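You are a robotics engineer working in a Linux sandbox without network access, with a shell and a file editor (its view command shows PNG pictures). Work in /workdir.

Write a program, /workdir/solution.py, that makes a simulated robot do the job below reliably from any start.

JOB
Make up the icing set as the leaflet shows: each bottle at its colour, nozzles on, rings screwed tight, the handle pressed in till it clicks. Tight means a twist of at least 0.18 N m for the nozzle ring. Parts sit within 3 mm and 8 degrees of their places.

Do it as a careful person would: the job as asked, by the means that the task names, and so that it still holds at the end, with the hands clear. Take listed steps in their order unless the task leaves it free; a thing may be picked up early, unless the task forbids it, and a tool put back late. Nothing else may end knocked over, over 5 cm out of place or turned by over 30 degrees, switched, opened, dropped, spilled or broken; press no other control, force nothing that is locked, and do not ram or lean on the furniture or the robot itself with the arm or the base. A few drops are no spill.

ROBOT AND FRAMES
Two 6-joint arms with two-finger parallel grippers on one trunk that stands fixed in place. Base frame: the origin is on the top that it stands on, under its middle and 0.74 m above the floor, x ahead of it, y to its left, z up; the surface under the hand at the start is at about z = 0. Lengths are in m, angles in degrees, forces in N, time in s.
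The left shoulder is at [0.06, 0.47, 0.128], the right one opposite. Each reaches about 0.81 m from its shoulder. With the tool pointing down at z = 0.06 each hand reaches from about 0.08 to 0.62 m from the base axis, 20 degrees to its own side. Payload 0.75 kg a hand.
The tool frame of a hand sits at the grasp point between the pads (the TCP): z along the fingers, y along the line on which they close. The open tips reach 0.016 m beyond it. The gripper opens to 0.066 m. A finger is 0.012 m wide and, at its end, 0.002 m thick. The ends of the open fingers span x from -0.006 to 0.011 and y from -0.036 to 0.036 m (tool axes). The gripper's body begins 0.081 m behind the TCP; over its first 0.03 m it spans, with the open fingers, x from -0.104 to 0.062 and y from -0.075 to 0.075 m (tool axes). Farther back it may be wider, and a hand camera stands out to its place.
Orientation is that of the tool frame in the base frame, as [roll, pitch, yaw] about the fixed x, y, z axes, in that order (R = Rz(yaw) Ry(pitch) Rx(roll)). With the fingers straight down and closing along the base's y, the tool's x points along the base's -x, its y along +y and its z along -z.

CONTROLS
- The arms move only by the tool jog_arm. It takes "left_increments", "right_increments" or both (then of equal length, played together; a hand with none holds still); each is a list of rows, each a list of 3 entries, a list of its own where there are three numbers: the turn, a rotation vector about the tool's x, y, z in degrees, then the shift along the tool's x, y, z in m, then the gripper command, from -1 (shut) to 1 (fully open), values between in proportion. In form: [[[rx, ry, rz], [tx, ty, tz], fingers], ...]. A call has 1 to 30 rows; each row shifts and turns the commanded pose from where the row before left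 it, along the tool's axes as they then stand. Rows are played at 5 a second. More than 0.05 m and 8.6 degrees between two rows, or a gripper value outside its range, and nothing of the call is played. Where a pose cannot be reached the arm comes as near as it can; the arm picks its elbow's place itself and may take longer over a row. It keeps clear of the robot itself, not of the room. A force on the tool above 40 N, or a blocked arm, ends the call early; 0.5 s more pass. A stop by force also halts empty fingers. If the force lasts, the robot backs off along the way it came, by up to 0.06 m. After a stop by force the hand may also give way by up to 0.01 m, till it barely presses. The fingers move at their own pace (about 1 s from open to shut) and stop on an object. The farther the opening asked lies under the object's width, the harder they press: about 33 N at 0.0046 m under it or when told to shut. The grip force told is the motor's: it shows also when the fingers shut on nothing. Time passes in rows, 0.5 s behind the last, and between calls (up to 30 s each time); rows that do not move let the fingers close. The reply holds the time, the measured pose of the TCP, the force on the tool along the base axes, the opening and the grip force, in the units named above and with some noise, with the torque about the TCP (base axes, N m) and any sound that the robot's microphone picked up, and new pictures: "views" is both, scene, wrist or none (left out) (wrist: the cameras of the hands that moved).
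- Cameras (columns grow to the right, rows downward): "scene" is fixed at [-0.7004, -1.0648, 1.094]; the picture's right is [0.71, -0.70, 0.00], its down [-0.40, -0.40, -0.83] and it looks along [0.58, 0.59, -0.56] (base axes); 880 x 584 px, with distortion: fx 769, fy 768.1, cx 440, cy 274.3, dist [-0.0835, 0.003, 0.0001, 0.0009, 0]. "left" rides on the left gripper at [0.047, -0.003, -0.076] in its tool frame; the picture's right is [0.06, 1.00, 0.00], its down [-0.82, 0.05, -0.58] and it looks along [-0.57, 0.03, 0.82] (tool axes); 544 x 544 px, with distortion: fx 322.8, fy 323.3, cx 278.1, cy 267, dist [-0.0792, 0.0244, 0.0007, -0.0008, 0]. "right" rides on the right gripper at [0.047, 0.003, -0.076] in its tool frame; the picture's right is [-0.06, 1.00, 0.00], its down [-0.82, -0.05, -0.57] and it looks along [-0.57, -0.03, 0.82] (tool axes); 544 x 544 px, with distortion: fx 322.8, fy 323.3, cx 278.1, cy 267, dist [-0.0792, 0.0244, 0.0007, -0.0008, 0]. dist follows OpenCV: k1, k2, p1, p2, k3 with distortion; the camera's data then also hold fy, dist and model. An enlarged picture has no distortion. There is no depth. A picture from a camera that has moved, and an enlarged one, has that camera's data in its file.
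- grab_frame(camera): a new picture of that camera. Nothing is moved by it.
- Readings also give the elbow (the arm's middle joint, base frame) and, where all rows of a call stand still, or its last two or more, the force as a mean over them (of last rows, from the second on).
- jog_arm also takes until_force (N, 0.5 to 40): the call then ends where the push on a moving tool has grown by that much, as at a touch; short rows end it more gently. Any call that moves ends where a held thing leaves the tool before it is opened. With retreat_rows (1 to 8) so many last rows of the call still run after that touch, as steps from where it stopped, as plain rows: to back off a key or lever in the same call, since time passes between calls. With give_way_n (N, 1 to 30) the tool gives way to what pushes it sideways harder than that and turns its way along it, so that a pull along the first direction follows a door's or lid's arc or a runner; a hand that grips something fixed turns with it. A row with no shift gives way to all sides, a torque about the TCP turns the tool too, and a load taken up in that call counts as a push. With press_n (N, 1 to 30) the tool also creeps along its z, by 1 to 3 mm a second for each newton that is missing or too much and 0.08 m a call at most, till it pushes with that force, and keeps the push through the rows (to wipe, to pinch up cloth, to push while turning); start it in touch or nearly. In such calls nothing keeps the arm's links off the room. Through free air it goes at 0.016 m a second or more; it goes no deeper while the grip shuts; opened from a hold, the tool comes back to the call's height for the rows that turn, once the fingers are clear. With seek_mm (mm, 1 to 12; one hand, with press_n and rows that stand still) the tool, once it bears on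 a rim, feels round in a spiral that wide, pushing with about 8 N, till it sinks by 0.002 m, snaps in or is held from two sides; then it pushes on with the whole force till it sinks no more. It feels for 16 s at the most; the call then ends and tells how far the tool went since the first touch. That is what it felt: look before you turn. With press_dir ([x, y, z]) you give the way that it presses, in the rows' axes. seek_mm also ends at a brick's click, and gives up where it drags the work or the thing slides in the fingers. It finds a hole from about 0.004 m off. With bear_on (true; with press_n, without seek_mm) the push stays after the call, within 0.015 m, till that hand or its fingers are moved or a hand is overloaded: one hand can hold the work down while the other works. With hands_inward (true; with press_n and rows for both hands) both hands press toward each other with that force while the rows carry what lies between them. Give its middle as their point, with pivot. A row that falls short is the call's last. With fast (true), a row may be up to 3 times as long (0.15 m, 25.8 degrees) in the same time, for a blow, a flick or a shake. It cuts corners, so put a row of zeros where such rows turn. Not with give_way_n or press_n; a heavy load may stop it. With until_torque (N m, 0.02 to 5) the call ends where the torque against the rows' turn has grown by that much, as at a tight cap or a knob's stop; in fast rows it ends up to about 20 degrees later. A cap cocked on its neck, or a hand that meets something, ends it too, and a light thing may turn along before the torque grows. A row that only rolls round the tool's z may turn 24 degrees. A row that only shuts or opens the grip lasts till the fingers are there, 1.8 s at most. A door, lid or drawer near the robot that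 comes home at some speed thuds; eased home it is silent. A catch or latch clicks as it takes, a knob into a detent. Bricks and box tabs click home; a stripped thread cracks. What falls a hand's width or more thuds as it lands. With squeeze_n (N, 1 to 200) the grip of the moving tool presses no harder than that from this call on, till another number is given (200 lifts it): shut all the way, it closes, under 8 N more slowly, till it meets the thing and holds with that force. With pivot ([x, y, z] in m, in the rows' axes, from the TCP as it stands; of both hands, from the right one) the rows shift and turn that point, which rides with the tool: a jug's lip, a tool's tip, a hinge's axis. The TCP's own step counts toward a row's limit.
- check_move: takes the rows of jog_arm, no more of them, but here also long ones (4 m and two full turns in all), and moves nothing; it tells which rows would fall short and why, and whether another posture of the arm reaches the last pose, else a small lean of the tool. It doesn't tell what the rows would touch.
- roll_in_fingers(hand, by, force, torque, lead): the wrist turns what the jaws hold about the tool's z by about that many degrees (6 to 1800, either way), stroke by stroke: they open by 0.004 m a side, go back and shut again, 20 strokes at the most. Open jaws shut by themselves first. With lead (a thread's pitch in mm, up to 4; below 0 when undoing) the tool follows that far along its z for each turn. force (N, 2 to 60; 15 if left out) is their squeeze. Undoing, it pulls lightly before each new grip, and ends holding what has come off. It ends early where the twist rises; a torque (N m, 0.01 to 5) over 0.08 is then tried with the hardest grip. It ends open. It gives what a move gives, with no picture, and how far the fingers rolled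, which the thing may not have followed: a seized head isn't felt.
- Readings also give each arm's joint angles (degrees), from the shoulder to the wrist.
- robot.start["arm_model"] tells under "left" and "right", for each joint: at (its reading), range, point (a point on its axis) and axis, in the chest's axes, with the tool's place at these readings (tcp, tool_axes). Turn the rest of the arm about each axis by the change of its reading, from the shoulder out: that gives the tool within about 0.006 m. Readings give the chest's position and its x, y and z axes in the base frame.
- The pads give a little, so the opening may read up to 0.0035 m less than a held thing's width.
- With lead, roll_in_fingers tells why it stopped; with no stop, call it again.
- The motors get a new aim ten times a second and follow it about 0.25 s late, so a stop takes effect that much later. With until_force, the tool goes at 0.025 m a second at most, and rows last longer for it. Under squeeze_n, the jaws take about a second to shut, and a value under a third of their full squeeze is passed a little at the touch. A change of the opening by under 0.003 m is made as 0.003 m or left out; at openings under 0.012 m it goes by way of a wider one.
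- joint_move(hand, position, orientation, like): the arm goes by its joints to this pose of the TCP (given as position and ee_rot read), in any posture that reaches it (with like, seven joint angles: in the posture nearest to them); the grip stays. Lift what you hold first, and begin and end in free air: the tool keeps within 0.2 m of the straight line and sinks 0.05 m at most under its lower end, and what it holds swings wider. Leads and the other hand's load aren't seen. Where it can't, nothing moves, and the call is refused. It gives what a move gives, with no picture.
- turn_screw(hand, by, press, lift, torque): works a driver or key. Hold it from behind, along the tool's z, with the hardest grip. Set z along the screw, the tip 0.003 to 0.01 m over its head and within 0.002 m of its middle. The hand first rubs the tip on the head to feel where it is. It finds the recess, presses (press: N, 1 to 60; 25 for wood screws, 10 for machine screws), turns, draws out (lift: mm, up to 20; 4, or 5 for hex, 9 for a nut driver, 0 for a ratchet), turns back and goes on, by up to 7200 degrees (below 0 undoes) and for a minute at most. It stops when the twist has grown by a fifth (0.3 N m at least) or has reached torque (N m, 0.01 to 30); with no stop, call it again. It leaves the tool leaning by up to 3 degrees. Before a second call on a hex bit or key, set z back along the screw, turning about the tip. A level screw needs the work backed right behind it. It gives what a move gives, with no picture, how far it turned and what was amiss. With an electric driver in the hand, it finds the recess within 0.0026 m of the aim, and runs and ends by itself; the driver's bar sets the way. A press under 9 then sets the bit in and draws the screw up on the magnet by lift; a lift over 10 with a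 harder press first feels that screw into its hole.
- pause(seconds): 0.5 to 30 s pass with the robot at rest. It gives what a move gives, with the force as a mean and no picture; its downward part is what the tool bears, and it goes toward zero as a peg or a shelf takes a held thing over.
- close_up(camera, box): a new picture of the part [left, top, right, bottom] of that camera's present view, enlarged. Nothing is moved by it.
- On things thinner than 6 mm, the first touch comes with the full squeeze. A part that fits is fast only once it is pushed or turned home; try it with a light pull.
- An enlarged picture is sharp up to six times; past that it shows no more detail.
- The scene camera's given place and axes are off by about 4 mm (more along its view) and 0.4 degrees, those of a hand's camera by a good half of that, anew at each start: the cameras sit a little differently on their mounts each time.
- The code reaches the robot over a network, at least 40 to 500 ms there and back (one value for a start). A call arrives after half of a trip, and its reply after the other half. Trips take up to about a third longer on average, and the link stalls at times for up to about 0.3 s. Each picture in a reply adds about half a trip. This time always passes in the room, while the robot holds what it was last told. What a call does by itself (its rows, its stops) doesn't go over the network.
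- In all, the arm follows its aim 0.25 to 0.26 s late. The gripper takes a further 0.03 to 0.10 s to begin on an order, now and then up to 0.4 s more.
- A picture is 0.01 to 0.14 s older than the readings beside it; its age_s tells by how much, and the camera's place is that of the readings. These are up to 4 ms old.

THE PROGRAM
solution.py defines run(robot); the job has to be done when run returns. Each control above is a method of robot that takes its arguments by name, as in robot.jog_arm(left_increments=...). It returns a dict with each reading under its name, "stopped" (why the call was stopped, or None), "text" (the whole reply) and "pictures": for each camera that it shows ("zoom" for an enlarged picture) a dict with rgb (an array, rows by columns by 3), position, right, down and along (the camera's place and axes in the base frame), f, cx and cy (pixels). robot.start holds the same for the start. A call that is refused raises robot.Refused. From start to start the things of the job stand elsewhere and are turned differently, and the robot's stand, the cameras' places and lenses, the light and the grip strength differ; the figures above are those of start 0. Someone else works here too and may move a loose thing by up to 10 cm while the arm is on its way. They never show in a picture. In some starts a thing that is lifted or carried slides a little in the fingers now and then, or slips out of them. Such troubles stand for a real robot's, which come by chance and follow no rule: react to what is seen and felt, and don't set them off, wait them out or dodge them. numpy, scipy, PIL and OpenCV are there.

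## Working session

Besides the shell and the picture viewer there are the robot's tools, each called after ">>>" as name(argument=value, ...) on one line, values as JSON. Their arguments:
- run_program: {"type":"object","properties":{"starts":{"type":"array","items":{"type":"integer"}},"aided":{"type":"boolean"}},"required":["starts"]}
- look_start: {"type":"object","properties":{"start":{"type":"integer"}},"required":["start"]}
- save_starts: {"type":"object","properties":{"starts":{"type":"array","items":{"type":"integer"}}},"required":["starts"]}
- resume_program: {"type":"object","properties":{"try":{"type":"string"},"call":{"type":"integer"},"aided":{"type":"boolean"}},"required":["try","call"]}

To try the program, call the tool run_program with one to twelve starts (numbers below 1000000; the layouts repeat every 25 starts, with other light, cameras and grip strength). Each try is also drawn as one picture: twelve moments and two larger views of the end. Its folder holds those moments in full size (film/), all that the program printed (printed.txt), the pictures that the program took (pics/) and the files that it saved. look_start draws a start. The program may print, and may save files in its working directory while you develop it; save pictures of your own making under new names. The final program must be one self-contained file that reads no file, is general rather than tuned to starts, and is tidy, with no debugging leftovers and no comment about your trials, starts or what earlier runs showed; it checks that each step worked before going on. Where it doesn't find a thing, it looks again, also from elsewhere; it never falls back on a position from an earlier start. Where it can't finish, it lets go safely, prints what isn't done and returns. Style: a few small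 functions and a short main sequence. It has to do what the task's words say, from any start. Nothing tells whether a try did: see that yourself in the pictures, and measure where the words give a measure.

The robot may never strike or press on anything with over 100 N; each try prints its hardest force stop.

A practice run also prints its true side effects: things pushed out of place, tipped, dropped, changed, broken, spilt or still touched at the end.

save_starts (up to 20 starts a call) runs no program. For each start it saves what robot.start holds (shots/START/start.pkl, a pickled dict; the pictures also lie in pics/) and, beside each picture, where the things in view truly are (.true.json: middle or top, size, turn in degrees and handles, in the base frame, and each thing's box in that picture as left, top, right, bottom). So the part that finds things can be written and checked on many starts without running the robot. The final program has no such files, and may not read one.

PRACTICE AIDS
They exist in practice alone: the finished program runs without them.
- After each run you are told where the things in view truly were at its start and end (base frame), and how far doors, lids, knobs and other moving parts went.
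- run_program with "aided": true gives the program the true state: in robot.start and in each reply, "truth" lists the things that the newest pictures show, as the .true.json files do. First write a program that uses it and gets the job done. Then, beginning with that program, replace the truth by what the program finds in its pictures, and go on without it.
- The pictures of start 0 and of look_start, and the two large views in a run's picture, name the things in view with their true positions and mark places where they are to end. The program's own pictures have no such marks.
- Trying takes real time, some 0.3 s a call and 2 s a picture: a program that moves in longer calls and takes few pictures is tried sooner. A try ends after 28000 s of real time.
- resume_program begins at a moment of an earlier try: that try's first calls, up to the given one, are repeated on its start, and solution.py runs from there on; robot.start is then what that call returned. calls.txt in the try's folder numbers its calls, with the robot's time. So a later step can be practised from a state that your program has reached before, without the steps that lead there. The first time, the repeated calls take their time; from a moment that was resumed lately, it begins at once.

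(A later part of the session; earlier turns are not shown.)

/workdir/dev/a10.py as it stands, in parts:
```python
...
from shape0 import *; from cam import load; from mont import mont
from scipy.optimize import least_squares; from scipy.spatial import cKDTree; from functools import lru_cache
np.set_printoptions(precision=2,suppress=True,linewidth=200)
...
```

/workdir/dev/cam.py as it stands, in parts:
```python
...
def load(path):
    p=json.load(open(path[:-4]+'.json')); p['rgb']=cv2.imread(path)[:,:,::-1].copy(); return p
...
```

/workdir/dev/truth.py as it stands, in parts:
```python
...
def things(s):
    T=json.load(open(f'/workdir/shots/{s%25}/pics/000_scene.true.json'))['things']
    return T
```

View /workdir/dev/m.png

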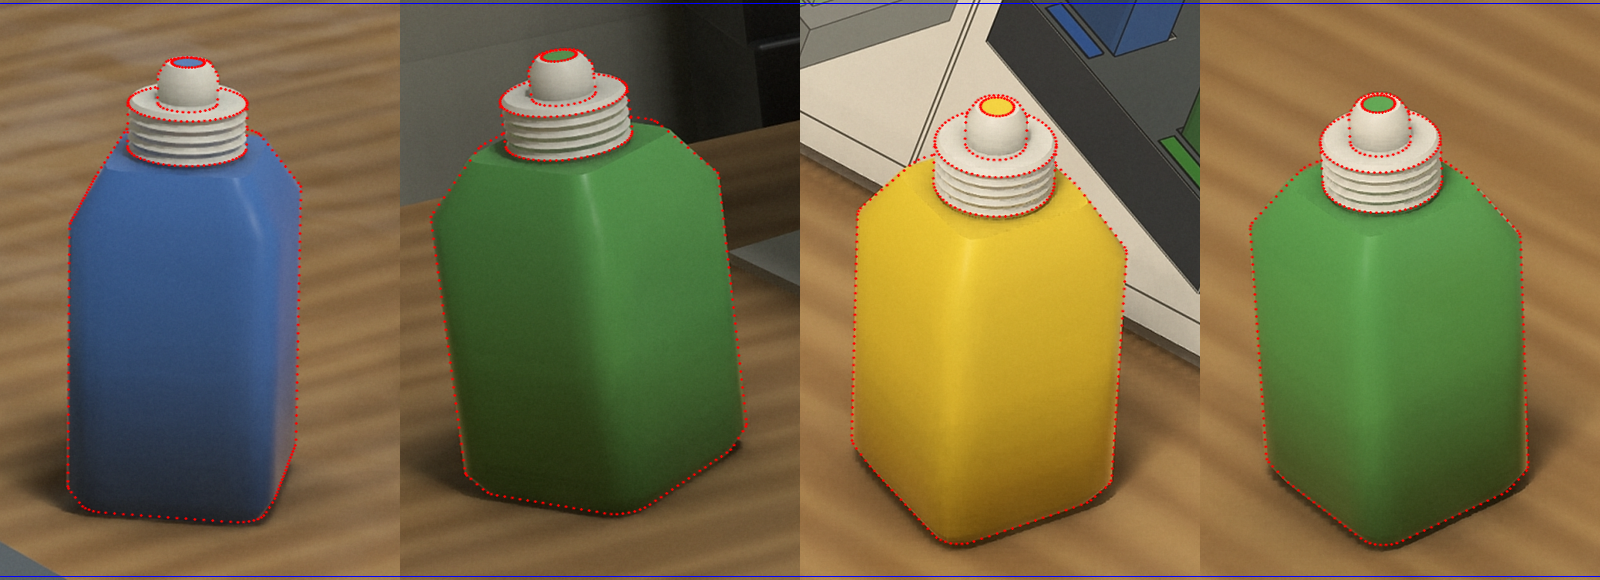

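```bash
cd /workdir; df -h . | tail -1; rm runs/008*/log.pkl.bak 2>/dev/null
mkdir -p src; cat > src/a_geometry.py <<'E'
"""Make up the icing set: bottles, then nozzles, then rings, then the handle.

The arms calibrate themselves on the caddy. Every part is measured by fitting its outline to the hand
cameras' pictures: where it stands, how it sits in the fingers, and how it sits once it is let go.
"""
import cv2
import numpy as np
from scipy.optimize import least_squares

inv, norm = np.linalg.inv, np.linalg.norm


class Trouble(Exception):
    """A step did not work out."""


# ---------------------------------------------------------------- poses (4 x 4 matrices, metres, degrees)

def shift(x=0.0, y=0.0, z=0.0):
    pose = np.eye(4)
    pose[:3, 3] = x, y, z
    return pose


def turn(x=0.0, y=0.0, z=0.0):
    pose = np.eye(4)
    pose[:3, :3] = cv2.Rodrigues(np.radians([x, y, z], dtype=float))[0]
    return pose


def turn_of(pose):
    return np.degrees(Rotation.from_matrix(pose[:3, :3]).as_rotvec())


def step(six):
    return shift(*six[:3]) @ turn(*six[3:])


def nudged(pose, six):
    """The pose shifted, and turned about its own origin, along the base axes."""
    return shift(*pose[:3, 3]) @ step(six) @ shift(*-pose[:3, 3]) @ pose


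def gap(pose, target):
    """The nudge that takes the pose to the target."""
    return np.r_[target[:3, 3] - pose[:3, 3], turn_of(target @ inv(pose))]


def apply(pose, points):
    return np.asarray(points) @ pose[:3, :3].T + pose[:3, 3]


def unit(vectors):
    return vectors / np.maximum(norm(vectors, axis=-1, keepdims=True), 1e-12)


def angle(a, b):
    return np.degrees(np.arccos(np.clip(a @ b, -1, 1)))


def bearing(vector):
    return np.degrees(np.arctan2(vector[1], vector[0]))


def downward(heading, lean=0.0):
    """Fingers down, with the camera looking toward the heading and the fingertips leaning that way."""
    return turn(z=heading) @ turn(y=180 - lean)


E
sed -i 's/^from scipy.optimize import least_squares/&\nfrom scipy.spatial.transform import Rotation/' src/a_geometry.py
cat > src/b_shapes.py <<'E'
# ---------------------------------------------------------------- shapes (drawn in millimetres)

class Solid:
    """A convex body round the z axis, from (half width, height) pairs: round, or square with round corners."""

    def __init__(self, profile, corner=None, spacing=0.002):
        around = (np.arange(32) + 0.5) * np.pi / 16
        out = np.c_[np.cos(around), np.sin(around)]
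        rings = np.array([np.c_[np.sign(out) * (r - (corner or r)) + 1.003 * out * (corner or r), np.full(32, z)]
                          for r, z in profile]) / 1000
        along, up = np.roll(rings, -1, 1) - rings, np.diff(rings, axis=0)
        sides, cap = unit(np.cross(along[:-1], up)), np.tile([0, 0, 1.0], (1, 32, 1))
        faces = np.r_[-cap, sides, cap]
        self.corners, self.normals = rings.reshape(-1, 3), faces.reshape(-1, 3)[31:-31]
        self.offsets = (self.corners @ self.normals.T).max(0)
        edges = np.r_[np.c_[rings, along, faces[:-1], faces[1:]], np.c_[rings[:-1], up, sides, np.roll(sides, 1, 1)]]
        self.edges = np.array([np.r_[dot, edge[6:]] for edge in edges.reshape(-1, 12)
                               for dot in dots(edge[:3], edge[3:6], spacing)])
        self.sharp = (self.edges[:, 6:9] * self.edges[:, 9:]).sum(1) < 0.3

    def outline(self, eye):
        sight = eye - self.edges[:, :3]
        one, other = (sight * self.edges[:, 6:9]).sum(1) > 0, (sight * self.edges[:, 9:]).sum(1) > 0
        return self.edges[(one != other) | (one & self.sharp), :6]

    def hides(self, points, eye):
        rate = (eye - points) @ self.normals.T + 1e-12
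        crossing = (self.offsets - 0.0002 - points @ self.normals.T) / rate
        return np.where(rate < 0, crossing, 0).max(1, initial=0) < np.where(rate > 0, crossing, 1).min(1, initial=1)

    def distance(self, points):
        return (points @ self.normals.T - self.offsets).max(-1)


def dots(start, along, spacing):
    """Points on a line, each with the line's direction."""
    count = int(norm(along) / spacing + 0.8)
    return [np.r_[start + along * (i + 0.5) / count, unit(along)] for i in range(count)]


def circle(radius, z, count=32):
    around = np.arange(count) * 2 * np.pi / count
    c, s = np.cos(around), np.sin(around)
    return np.c_[c * radius / 1000, s * radius / 1000, np.full(count, z / 1000), -s, c, np.zeros(count)]


def rectangle(x, y, z, half_x, half_y, spacing=0.004):
    corners = np.array([[x + a * half_x, y + b * half_y, z] for a, b in QUADRANTS]) / 1000
    return np.vstack([dots(a, b - a, spacing) for a, b in zip(corners, np.roll(corners, -1, 0))])


class Shape:
    """A kind of thing: its solids, further edges that show on it, and facts about handling it."""

    def __init__(self, name, solids, marks=(), **facts):
        self.name, self.solids, self.marks = name, solids, list(marks)
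        self.corners = np.vstack([solid.corners for solid in solids])
        self.middle = np.array([0, 0, self.corners[:, 2].max() / 2])
        self.radius = norm(self.corners - self.middle, axis=1).max()
        self.drawn = solids
        vars(self).update(facts)

    def outline(self, eye):
        edges = np.vstack([solid.outline(eye) for solid in self.drawn] + self.marks)
        for solid in self.solids:
            edges = edges[~solid.hides(edges[:, :3], eye)]
        return edges


QUADRANTS = ((1, 1), (-1, 1), (-1, -1), (1, -1))
COLOURS = ("yellow", "green", "blue", "pink")
TAGS = np.array([[0.052 * a, 0.087 * b, 0.0383] for a, b in QUADRANTS])
POCKETS = [shift(0.052 * a, 0.052 * b, 0.008) for a, b in QUADRANTS]

CADDY = Shape("caddy", [Solid([(98, 0), (98, 38)], 0.1, 0.1), Solid([(12, 38), (12, 62)])],
              [rectangle(0, 0, 38, 98, 98, 0.007)] + [rectangle(52 * a, 52 * b, 38, 24, 24) for a, b in QUADRANTS]
              + [rectangle(*1000 * tag, 20, 6) for tag in TAGS], drawn=[])
BOTTLE = Shape("bottle", [Solid([(20.6, 0), (23, 4.5), (23, 65.5), (15.2, 78.9)], 6.3),
                          Solid([(13, 78.9), (13, 89.2)]), Solid([(6.5, 89.2), (6.5, 95.4), (5, 98)])],
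               [circle(3.6, 98.4, 16)])
NOZZLE = Shape("nozzle", [Solid([(9, 1.2), (9, 12), (3.7, 32)])], [circle(11.5, 1.2, 48)])
RING = Shape("ring", [Solid([(18, 0), (18, 17.8)])], [circle(9.7, 17.8)])
HANDLE = Shape("handle", [Solid([(3.3, 0), (5, 2.4), (5, 110)]), Solid([(9, 20), (9, 28)]),
                          Solid([(6, 107.8), (15, 113.8), (15, 127.7), (9, 132)])])
BLOCK = Shape("block", [Solid([(28, 0), (28, 28)], 0.1, 0.003)], [circle(5.7, 28)])


class Thing:
    def __init__(self, shape, pose, colour=None):
        self.shape, self.pose, self.colour = shape, pose, colour

    def __str__(self):
        return f"{self.colour} bottle" if self.shape is BOTTLE else self.shape.name

    @property
    def middle(self):
        return apply(self.pose, self.shape.middle)


E
cat > src/c_view.py <<'E'
# ---------------------------------------------------------------- pictures

FINGER = np.array([[8, -1.5, 17.5], [-7.5, -1.5, 17.5], [-17, -1.5, -60], [8, 5, 17.5], [20, 45, -40], [20, 45, -60]]) / 1000
PALETTE = {"wood": (0.33, 0.5), "plain": (0.03, 0.06), "yellow": (0.22, 1.2), "green": (-0.45, 0.65),
           "blue": (-0.4, -0.38), "pink": (0.5, -0.02)}


def sample(image, pixels, mode=cv2.INTER_LINEAR):
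    grid = np.clip(pixels, -9, 9999).astype(np.float32).reshape(len(pixels), -1, 2) if pixels.size else None
    values = np.zeros(0) if grid is None else cv2.remap(image, grid, None, mode, borderMode=cv2.BORDER_REPLICATE)
    return values.reshape(pixels.shape[:-1] + image.shape[2:])


class View:
    """A picture, its camera's pose, and which of its pixels the fingers leave free."""

    def __init__(self, picture, pose):
        self.pose = pose
        self.log = cv2.GaussianBlur(np.log(np.float32(picture["rgb"]) + 20), (0, 0), 0.7)
        self.tone = np.log(cv2.GaussianBlur(np.float32(picture["rgb"]), (0, 0), 1.0) + 8)
        self.focal = np.array([picture["f"], picture.get("fy", picture["f"])])
        self.centre = np.array([picture["cx"], picture["cy"]])
        self.dist = np.array(picture.get("dist", np.zeros(5)), float)
        self.free = np.pad(np.ones(np.array(self.log.shape[:2]) - 6, np.uint8), 3)

    def project(self, points, pose=None):
        local = apply(inv(self.pose if pose is None else pose), points)
        x, y = np.moveaxis(local[..., :2] / np.maximum(local[..., 2:], 0.003), -1, 0)
        k1, k2, p1, p2, k3 = self.dist
        r2 = np.minimum(x * x + y * y, 2)
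        scale = 1 + r2 * (k1 + r2 * (k2 + r2 * k3)) + 2 * np.clip(p1 * y + p2 * x, -0.01, 0.01)
        return np.stack([x * scale + p2 * r2, y * scale + p1 * r2], -1) * self.focal + self.centre

    def rays(self, pixels):
        flat = cv2.undistortPoints(((pixels - self.centre) / self.focal).reshape(-1, 1, 2), np.eye(3), self.dist)[:, 0]
        return unit(np.c_[flat, np.ones(len(flat))]) @ self.pose[:3, :3].T

    def on_level(self, pixels, z):
        rays = self.rays(pixels)
        return self.pose[:3, 3] + rays * (z - self.pose[2, 3]) / np.minimum(rays[:, 2:], -0.01)

    def blot(self, mask, points, rim=0):
        """Clear the mask where the convex body with these corners shows."""
        points = points[apply(inv(self.pose), points)[:, 2] > 0.003]
        if len(points) > 2:
            hull = cv2.convexHull(np.int32(np.clip(self.project(points), -9999, 9999).round()))
            cv2.fillConvexPoly(mask, hull, 0)
            cv2.polylines(mask, [hull], True, 0, 2 * rim + 1)

    def without(self, things, rim=2):
        mask = self.free.copy()
        for thing in things:
            for solid in thing.shape.solids:
                self.blot(mask, apply(thing.pose, solid.corners), rim)
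        return mask

    def outline(self, shape, pose, mask):
        """The shape's visible edge points, their pixels and the edges' normals in the picture."""
        edges = shape.outline((inv(pose) @ self.pose)[:3, 3])
        pixels = self.project(apply(pose, edges[:, :3]))
        along = unit(self.project(apply(pose, edges[:, :3] + 1e-4 * edges[:, 3:])) - pixels)
        shown = sample(mask, pixels) > 0
        return edges[shown, :3], pixels[shown], np.c_[along[shown, 1], -along[shown, 0]]

    def nearest_edges(self, pixels, normals, reach, mask):
        """How far along each normal the best edge lies, and how strong it is."""
        steps = np.arange(-reach - 1, reach + 1.1, 0.5)
        probes = pixels[:, None] + normals[:, None] * steps[:, None]
        profile = sample(self.log, probes)
        slope = norm(profile[:, 2:] - profile[:, :-2], axis=-1) * sample(mask, probes)[:, 1:-1]
        before, here, after, steps = slope[:, :-2], slope[:, 1:-1], slope[:, 2:], steps[2:-2]
        merit = (here > before) * (here >= after) * (np.minimum(here, 0.1) + 0.1 * here)
        best = np.arange(len(pixels)), (merit * np.exp(-0.5 * (steps / reach) ** 2)).argmax(1)
        between = (after - before)[best] / np.maximum((2 * here - before - after)[best], 1e-6)
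        return steps[best[1]] + 0.25 * np.clip(between, -1, 1), here[best]

    def fit(self, shape, pose, slack, mask, frame=None, reach=8):
        """Fit the outline to the picture; slack is how far the shape may shift and turn in the frame.

        Gives the pose, the share of the outline that lies on edges, and those matches."""
        frame = shift(*apply(pose, shape.middle)) if frame is None else frame
        local, change = inv(frame) @ pose, np.zeros(6)
        for span in (reach, reach, (reach + 2) // 2, 3, 2, 2):
            points, pixels, normals = self.outline(shape, frame @ step(change * slack) @ local, mask)
            if len(points) < 20:
                return pose, 0.0, None
            offsets, strength = self.nearest_edges(pixels, normals, span, mask)
            moved = [self.project(apply(frame @ step((change + bit) * slack) @ local, points)) for bit in np.eye(6) * 1e-3]
            rates, more = ((np.array(moved) - pixels) * normals).sum(-1).T * 1e3, np.zeros(6)
            for width in np.geomspace(span, span / 4, 6):
                weighted = rates.T * np.clip(strength / 0.06 - 0.3, 0, 1) / (1 + ((offsets - rates @ more) / width) ** 2) ** 2
                more = np.linalg.solve(weighted @ rates + np.eye(6), weighted @ offsets - change)
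            change += more
        good = (abs(offsets - rates @ more) < 1) & (strength > 0.03)
        matches = points[good], (pixels + normals * offsets[:, None])[good], normals[good]
        return frame @ step(change * slack) @ local, good.mean(), matches

    def search(self, shape, poses, reach, mask):
        """Slide each pose's outline over the picture; gives the poses where they fit best, the best first."""
        if not hasattr(self, "slopes"):
            smooth = cv2.GaussianBlur(self.log, (0, 0), 1.3)
            self.slopes = [cv2.Sobel(smooth, -1, a, 1 - a) * self.free[..., None] / 8 for a in (1, 0)]
        slides, found = np.mgrid[-reach:reach + 1:2, -reach:reach + 1:2].reshape(2, -1).T, []
        for pose in poses:
            points, pixels, normals = self.outline(shape, pose, mask)
            if len(points) >= 20:
                few = slice(None, None, len(points) // 100 + 1)
                probes = pixels[None, few] + slides[:, None]
                across = sum(sample(self.slopes[i], probes) * normals[few, i:i + 1] for i in (0, 1))
                score = np.minimum(norm(across, axis=-1), 0.06).mean(1) * len(points) / (len(points) + 20)
                was, now = self.rays(pixels.mean(0) + np.array([[0, 0], slides[score.argmax()]]))
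                swing = nudged(self.pose, np.r_[0, 0, 0, np.degrees(np.cross(was, now))]) @ inv(self.pose)
                found.append((score.max(), pose, swing @ pose))
        return sorted(found, key=lambda entry: -entry[0])


def camera_pose(picture):
    axes = Rotation.from_matrix(np.transpose([picture["right"], picture["down"], picture["along"]]))
    return shift(*picture["position"]) @ turn(*axes.as_rotvec(degrees=True))


E
cat > src/d_arm.py <<'E'
# ---------------------------------------------------------------- arms

OPEN = 0.066
STRETCH = 0.596
ERROR_SIZES = np.r_[1.5, 1.5, 1.5, 3, 3, 3, 1, 1, 4, [0.003] * 3, [0.3] * 3]


class Arm:
    """One arm. Poses given to it and read from it are true ones: its own errors are allowed for here."""

    def __init__(self, robot, side):
        self.robot, self.side, self.reply = robot, side, robot.start
        model = robot.start["arm_model"][side]
        joints = np.array([model["point"][1], model["point"][3], model["point"][5], model["tcp"]])
        self.shoulder = joints[0] + robot.start["chest position"]
        self.lengths = norm(np.diff(joints, axis=0), axis=1)
        self.sign = np.sign(self.shoulder[1])
        self.mount = inv(self.reading) @ camera_pose(robot.start["pictures"][side])
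        self.errors = np.zeros(15)
        self.aim, self.goal, self.trim, self.opening = self.reading, self.reading, np.zeros(6), OPEN

    @property
    def reading(self):
        roll, pitch, yaw = self.reply[self.side + "_ee_rot"]
        return shift(*self.reply[self.side + "_position"]) @ turn(z=yaw) @ turn(y=pitch) @ turn(x=roll)

    @property
    def pose(self):
        return self.corrected(self.reading, self.errors)

    @property
    def width(self):
        return self.reply[self.side + "_width"]

    def links(self, joints):
        """The poses of elbow, wrist and tool."""
        elbow = shift(*self.shoulder) @ turn(z=joints[0]) @ turn(y=joints[1]) @ shift(z=self.lengths[0])
        wrist = elbow @ turn(y=joints[2]) @ shift(z=self.lengths[1]) @ turn(z=joints[3])
        return elbow, wrist, wrist @ turn(y=joints[4]) @ turn(z=joints[5]) @ shift(z=self.lengths[2])

    def to_wrist(self, pose):
        return pose[:3, 3] - self.lengths[2] * pose[:3, 2] - self.shoulder

    def joints(self, pose):
        wrist, (upper, fore, _) = self.to_wrist(pose), self.lengths
        bend = np.arccos(np.clip((wrist @ wrist - upper ** 2 - fore ** 2) / (2 * upper * fore), -1, 1))
        pitch = bearing([wrist[2], norm(wrist[:2])]) - bearing([upper + fore * np.cos(bend), fore * np.sin(bend)])
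        hand = inv(turn(z=bearing(wrist)) @ turn(y=pitch + np.degrees(bend))) @ pose
        return np.array([bearing(wrist), pitch, np.degrees(bend), bearing(hand[:2, 2]),
                         bearing([hand[2, 2], norm(hand[:2, 2])]), bearing([-hand[2, 0], hand[2, 1]])])

    def corrected(self, pose, errors):
        """The pose with these errors added: the joints' offsets and their sag under the arm's weight."""
        joints = self.joints(pose)
        elbow, wrist, tool = self.links(joints)
        weight = apply(tool, [0, 0, -0.11])
        hinges = (self.shoulder, elbow[:3, 1]), (elbow[:3, 3], elbow[:3, 1]), (wrist[:3, 3], wrist[:3, 2]), (wrist[:3, 3], wrist[:3, 1])
        levers = np.array([(weight - point)[0] * axis[1] - (weight - point)[1] * axis[0] for point, axis in hinges])
        return self.links(joints + errors[:6] + np.r_[0, levers * errors[[6, 7, 8, 8]], 0])[2] @ inv(tool) @ pose

    def reading_for(self, pose):
        reading = self.corrected(pose, -self.errors)
        return nudged(reading, gap(self.corrected(reading, self.errors), pose))

    def camera(self, reading, errors):
        return self.corrected(reading, errors) @ self.mount @ step(errors[9:])

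    def reaches(self, pose):
        reading = self.reading_for(pose)
        _, pitch, bend, roll, wrist, spin = self.joints(reading)
        return (norm(self.to_wrist(reading)) < STRETCH and pitch < 78 and bend < 158 and abs(roll) < 110
                and 15 < wrist < 122 and abs(spin) < 168)

    def within_reach(self, pose, pivot=None):
        """The pose, tipped about the pivot toward the shoulder as far as is needed to reach it."""
        pivot = pose[:3, 3] if pivot is None else pivot
        tip = shift(*pivot) @ turn(*unit(np.cross(pivot - self.shoulder, [0, 0, 1]))) @ shift(*-pivot)
        for _ in range(80):
            if norm(self.to_wrist(self.reading_for(pose))) < STRETCH:
                break
            pose = tip @ pose
        return pose

    def line(self, start, end, pace):
        """Poses along a straight line, turning the way that the joints allow."""
        first, last = self.joints(start), self.joints(end)
        count = int(max(norm(end[:3, 3] - start[:3, 3]) / pace, abs(last - first).max() / 7)) + 1
        poses = []
        for share in np.arange(1, count) / count:
            pose = self.links(first + (last - first) * share)[2]
            pose[:3, 3] = start[:3, 3] + (end[:3, 3] - start[:3, 3]) * share
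            poses.append(self.within_reach(pose))
        return poses + [end]

    def play(self, poses, **options):
        """Take the tool through these poses. False if it was stopped on the way."""
        rows = []
        for pose in poses:
            aim = nudged(self.reading_for(pose), self.trim)
            whole = gap(self.aim, aim)
            count = int(max(norm(whole[:3]) / 0.045, norm(whole[3:]) / 8.4)) + 1
            for _ in range(count):
                row = inv(self.aim) @ nudged(self.aim, whole / count)
                rows.append([turn_of(row).tolist(), row[:3, 3].tolist(), 2 * self.opening / OPEN - 1])
                self.aim = nudged(self.aim, whole / count)
        self.goal = poses[-1]
        for first in range(0, len(rows), 30):
            self.reply = self.robot.jog_arm(**{self.side + "_increments": rows[first:first + 30]}, **options)
            if self.reply["stopped"]:
                self.aim, self.goal, self.trim = self.reading, self.pose, np.zeros(6)
                return False
        return True

    def move(self, *targets, pace=0.035, **options):
        poses = [self.goal]
        for target in targets:
            poses += self.line(poses[-1], target, pace)
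        return self.play(poses[1:] + poses[-1:], **options)

    def look(self):
        picture = self.robot.grab_frame(camera=self.side)["pictures"][self.side]
        view = View(picture, np.eye(4))
        view.arm, view.reading = self, camera_pose(picture) @ inv(self.mount)
        view.pose = self.camera(view.reading, self.errors)
        for sign in (1, -1):
            finger = (FINGER + [0, self.width / 2, 0]) * [1, sign, 1]
            view.blot(view.free, apply(self.corrected(view.reading, self.errors), finger))
        return view

    def vantage(self, point, heading, lean, distance):
        """A pose from which the hand's camera sees the point clear of the fingers."""
        pose = shift(*point) @ downward(heading, lean) @ shift(*np.array([0.26, 0, -0.97]) * distance - self.mount[:3, 3])
        return self.within_reach(pose, np.array(point))


E
cat > dev/rec.py <<'E'


# ======== dev recorder
import pickle, time as _time, traceback
class _Rec:
    def __init__(s, robot):
        s._r = robot; s.start = robot.start; s.Refused = robot.Refused; s.log = [('start', {}, s._strip(robot.start))]
    def _strip(s, r):
        return {k: ({c: {a: b for a, b in p.items() if a != 'rgb'} for c, p in v.items()} if k == 'pictures' else v) for k, v in r.items()}
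    def __getattr__(s, name):
        def call(**kw):
            try: r = getattr(s._r, name)(**kw)
            except s.Refused as e:
                s.log.append((name, kw, str(e))); raise
            s.log.append((name, kw, s._strip(r))); return r
        return call
_run = run
_NOTES = []
def note(*a):
    np.set_printoptions(precision=1, suppress=True, linewidth=200)
    _NOTES.append(f"[{len(_R.log)-1}] " + " ".join(f"{x:.3g}" if isinstance(x, float) else str(x) for x in a))
def run(robot):
    global _R
    _R = _Rec(robot); t = _time.time()
    try: _run(_R)
    finally:
        pickle.dump(_R.log, open('log.pkl', 'wb')); open('notes.txt', 'w').write("\n".join(_NOTES) + "\n")
        print('real', round(_time.time() - t), 'cpu', round(_time.process_time()))
E
cat > dev/build.sh <<'E'
#!/bin/bash
# build.sh [experiment.py]: src parts (+ experiment) + recorder -> solution.py
cd /workdir; cat src/*.py $1 dev/rec.py > solution.py; python3 -m py_compile solution.py
E
chmod +x dev/build.sh
cat > dev/x_survey.py <<'E'
def run(robot):
    c = np.array([t for t in robot.start['truth'] if t['name'] == 'icing caddy'][0]['centre'])
    L, R = Arm(robot, 'left'), Arm(robot, 'right')
    park = lambda a: a.move(shift(0.28, 0.56 * a.sign, 0.3) @ downward(0))
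    park(R)
    for a in (L, R):
        s = a.sign
        for x, y, h, lean in ((.47, .16, 0, 0), (.27, .12, -20, -12), (.1, .14, -90, -5), (.14, .3, -130, -12), (.27, .42, 0, -12), (.45, .44, 0, -5)):
            T = a.vantage([x, y * s, 0], h * s, lean, .38); note(T[:3, 3] * 100, a.reaches(T)); a.move(T); a.look()
        home = bearing(c - a.shoulder)
        for h, lean, d in ((0, 20, .33), (70, 5, .3), (130, -20, .28), (0, -10, .28), (-60, 10, .3), (-120, -25, .29)):
            T = a.vantage(c, home + h * s, lean, d); note(T[:3, 3] * 100, a.reaches(T)); a.move(T); a.look()
            note(gap(a.aim, a.reading) * [1000, 1000, 1000, 1, 1, 1], a.reply['stopped'])
        park(a)
    r = robot.grab_frame(camera='scene'); note(r.keys())
E
dev/build.sh dev/x_survey.py; python3 - <<'E'
import pickle,sys; sys.path.insert(0,'dev'); from truth import things
exec(open('/workdir/solution.py').read())
np.set_printoptions(precision=0,suppress=True)
class R: pass
for st in (1,3,17,21):
  r=R(); r.start=pickle.load(open(f'shots/{st}/start.pkl','rb')); c=np.array(things(st)[0]['centre'])
  for a in (Arm(r,'left'),Arm(r,'right')):
    s=a.sign; home=bearing(c-a.shoulder)
    P=[a.vantage(c, home + h * s, lean, d) for h, lean, d in ((0, 20, .33), (70, 5, .3), (130, -20, .28), (0, -10, .28), (-60, 10, .3), (-120, -25, .29))]
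    if st==1: P+=[a.vantage([x, y * s, 0], h * s, lean, .38) for x, y, h, lean in ((.47, .16, 0, 0), (.27, .12, -20, -12), (.1, .14, -90, -5), (.14, .3, -130, -12), (.27, .42, 0, -12), (.45, .44, 0, -5))]
    print(st,a.side,*[str(T[:3,3]*100)+('' if a.reaches(T) else 'X'+str(a.joints(T))) for T in P])
E
```

```text
/dev/vda        252G  1.7G   80G   3% /
1 left [29.  0. 25.] [27. -6. 23.] [35. -4. 22.] [31. -4. 21.] [37. -1. 23.] [27. -8. 22.] [42. 16. 29.] [28. 12. 30.] [10. 17. 30.] [14. 29. 30.] [28. 42. 30.] [42. 44. 30.]
1 right [ 27. -20.  25.] [30. -9. 24.] [ 35. -15.  22.] [ 35. -10.  23.] [ 37. -17.  24.] [28. -9. 23.] [ 42. -16.  29.] [ 28. -12.  30.] [ 10. -17.  30.] [ 14. -29.  30.] [ 28. -42.  30.] [ 42. -44.  30.]
3 left [17. 16. 25.] [16.  5. 24.] [23.  8. 22.] [21.  4. 23.] [25. 10. 24.] [15.  5. 23.]
3 right [18. -7. 25.] [16.  3. 24.] [23.  1. 22.] [20.  2. 23.] [26. -0. 24.] [15.  3. 23.]
17 left [19. 25. 25.] [20. 14. 24.] [26. 18. 22.] [25. 14. 23.] [29. 20. 24.] [19. 14. 23.]
17 right [22.  3. 25.] [18.  9. 23.] [26.  8. 22.] [23.  7. 21.] [29.  6. 23.] [18. 10. 22.]
21 left [31. 11. 25.] [32.  1. 24.] [39.  5. 22.] [36.  4. 23.] [40.  7. 24.] [32.  0. 23.]
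21 right [ 31. -10.  25.] [32. -0. 24.] [39. -3. 22.] [36. -3. 22.] [40. -6. 24.] [32.  1. 23.]
```

```bash
cd /workdir && ls && cat dev/build.sh && cat src/a_geometry.py src/b_shapes.py
```

```text
__pycache__
dev
pics
runs
shots
solution.py
src
start0
#!/bin/bash
# build.sh [experiment.py]: src parts (+ experiment) + recorder -> solution.py
cd /workdir; cat src/*.py $1 dev/rec.py > solution.py; python3 -m py_compile solution.py
"""Make up the icing set: bottles, then nozzles, then rings, then the handle.

The arms calibrate themselves on the caddy. Every part is measured by fitting its outline to the hand
cameras' pictures: where it stands, how it sits in the fingers, and how it sits once it is let go.
"""
import cv2
import numpy as np
from scipy.optimize import least_squares
from scipy.spatial.transform import Rotation

inv, norm = np.linalg.inv, np.linalg.norm


class Trouble(Exception):
    """A step did not work out."""


# ---------------------------------------------------------------- poses (4 x 4 matrices, metres, degrees)

def shift(x=0.0, y=0.0, z=0.0):
    pose = np.eye(4)
    pose[:3, 3] = x, y, z
    return pose


def turn(x=0.0, y=0.0, z=0.0):
    pose = np.eye(4)
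    pose[:3, :3] = cv2.Rodrigues(np.radians([x, y, z], dtype=float))[0]
    return pose


def turn_of(pose):
    return np.degrees(Rotation.from_matrix(pose[:3, :3]).as_rotvec())


def step(six):
    return shift(*six[:3]) @ turn(*six[3:])


def nudged(pose, six):
    """The pose shifted, and turned about its own origin, along the base axes."""
    return shift(*pose[:3, 3]) @ step(six) @ shift(*-pose[:3, 3]) @ pose


def gap(pose, target):
    """The nudge that takes the pose to the target."""
    return np.r_[target[:3, 3] - pose[:3, 3], turn_of(target @ inv(pose))]


def apply(pose, points):
    return np.asarray(points) @ pose[:3, :3].T + pose[:3, 3]


def unit(vectors):
    return vectors / np.maximum(norm(vectors, axis=-1, keepdims=True), 1e-12)


def angle(a, b):
    return np.degrees(np.arccos(np.clip(a @ b, -1, 1)))


def bearing(vector):
    return np.degrees(np.arctan2(vector[1], vector[0]))


def downward(heading, lean=0.0):
    """Fingers down, with the camera looking toward the heading and the fingertips leaning that way."""
    return turn(z=heading) @ turn(y=180 - lean)


# ---------------------------------------------------------------- shapes (drawn in millimetres)

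class Solid:
    """A convex body round the z axis, from (half width, height) pairs: round, or square with round corners."""

    def __init__(self, profile, corner=None, spacing=0.002):
        around = (np.arange(32) + 0.5) * np.pi / 16
        out = np.c_[np.cos(around), np.sin(around)]
        rings = np.array([np.c_[np.sign(out) * (r - (corner or r)) + 1.003 * out * (corner or r), np.full(32, z)]
                          for r, z in profile]) / 1000
        along, up = np.roll(rings, -1, 1) - rings, np.diff(rings, axis=0)
        sides, cap = unit(np.cross(along[:-1], up)), np.tile([0, 0, 1.0], (1, 32, 1))
        faces = np.r_[-cap, sides, cap]
        self.corners, self.normals = rings.reshape(-1, 3), faces.reshape(-1, 3)[31:-31]
        self.offsets = (self.corners @ self.normals.T).max(0)
        edges = np.r_[np.c_[rings, along, faces[:-1], faces[1:]], np.c_[rings[:-1], up, sides, np.roll(sides, 1, 1)]]
        self.edges = np.array([np.r_[dot, edge[6:]] for edge in edges.reshape(-1, 12)
                               for dot in dots(edge[:3], edge[3:6], spacing)])
        self.sharp = (self.edges[:, 6:9] * self.edges[:, 9:]).sum(1) < 0.3

    def outline(self, eye):
        sight = eye - self.edges[:, :3]
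        one, other = (sight * self.edges[:, 6:9]).sum(1) > 0, (sight * self.edges[:, 9:]).sum(1) > 0
        return self.edges[(one != other) | (one & self.sharp), :6]

    def hides(self, points, eye):
        rate = (eye - points) @ self.normals.T + 1e-12
        crossing = (self.offsets - 0.0002 - points @ self.normals.T) / rate
        return np.where(rate < 0, crossing, 0).max(1, initial=0) < np.where(rate > 0, crossing, 1).min(1, initial=1)

    def distance(self, points):
        return (points @ self.normals.T - self.offsets).max(-1)


def dots(start, along, spacing):
    """Points on a line, each with the line's direction."""
    count = int(norm(along) / spacing + 0.8)
    return [np.r_[start + along * (i + 0.5) / count, unit(along)] for i in range(count)]


def circle(radius, z, count=32):
    around = np.arange(count) * 2 * np.pi / count
    c, s = np.cos(around), np.sin(around)
    return np.c_[c * radius / 1000, s * radius / 1000, np.full(count, z / 1000), -s, c, np.zeros(count)]


def rectangle(x, y, z, half_x, half_y, spacing=0.004):
    corners = np.array([[x + a * half_x, y + b * half_y, z] for a, b in QUADRANTS]) / 1000
    return np.vstack([dots(a, b - a, spacing) for a, b in zip(corners, np.roll(corners, -1, 0))])


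class Shape:
    """A kind of thing: its solids, further edges that show on it, and facts about handling it."""

    def __init__(self, name, solids, marks=(), **facts):
        self.name, self.solids, self.marks = name, solids, list(marks)
        self.corners = np.vstack([solid.corners for solid in solids])
        self.middle = np.array([0, 0, self.corners[:, 2].max() / 2])
        self.radius = norm(self.corners - self.middle, axis=1).max()
        self.drawn = solids
        vars(self).update(facts)

    def outline(self, eye):
        edges = np.vstack([solid.outline(eye) for solid in self.drawn] + self.marks)
        for solid in self.solids:
            edges = edges[~solid.hides(edges[:, :3], eye)]
        return edges


QUADRANTS = ((1, 1), (-1, 1), (-1, -1), (1, -1))
COLOURS = ("yellow", "green", "blue", "pink")
TAGS = np.array([[0.052 * a, 0.087 * b, 0.0383] for a, b in QUADRANTS])
POCKETS = [shift(0.052 * a, 0.052 * b, 0.008) for a, b in QUADRANTS]

CADDY = Shape("caddy", [Solid([(98, 0), (98, 38)], 0.1, 0.1), Solid([(12, 38), (12, 62)])],
              [rectangle(0, 0, 38, 98, 98, 0.007)] + [rectangle(52 * a, 52 * b, 38, 24, 24) for a, b in QUADRANTS]
              + [rectangle(*1000 * tag, 20, 6) for tag in TAGS], drawn=[])
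BOTTLE = Shape("bottle", [Solid([(20.6, 0), (23, 4.5), (23, 65.5), (15.2, 78.9)], 6.3),
                          Solid([(13, 78.9), (13, 89.2)]), Solid([(6.5, 89.2), (6.5, 95.4), (5, 98)])],
               [circle(3.6, 98.4, 16)])
NOZZLE = Shape("nozzle", [Solid([(9, 1.2), (9, 12), (3.7, 32)])], [circle(11.5, 1.2, 48)])
RING = Shape("ring", [Solid([(18, 0), (18, 17.8)])], [circle(9.7, 17.8)])
HANDLE = Shape("handle", [Solid([(3.3, 0), (5, 2.4), (5, 110)]), Solid([(9, 20), (9, 28)]),
                          Solid([(6, 107.8), (15, 113.8), (15, 127.7), (9, 132)])])
BLOCK = Shape("block", [Solid([(28, 0), (28, 28)], 0.1, 0.003)], [circle(5.7, 28)])


class Thing:
    def __init__(self, shape, pose, colour=None):
        self.shape, self.pose, self.colour = shape, pose, colour

    def __str__(self):
        return f"{self.colour} bottle" if self.shape is BOTTLE else self.shape.name

    @property
    def middle(self):
        return apply(self.pose, self.shape.middle)
```

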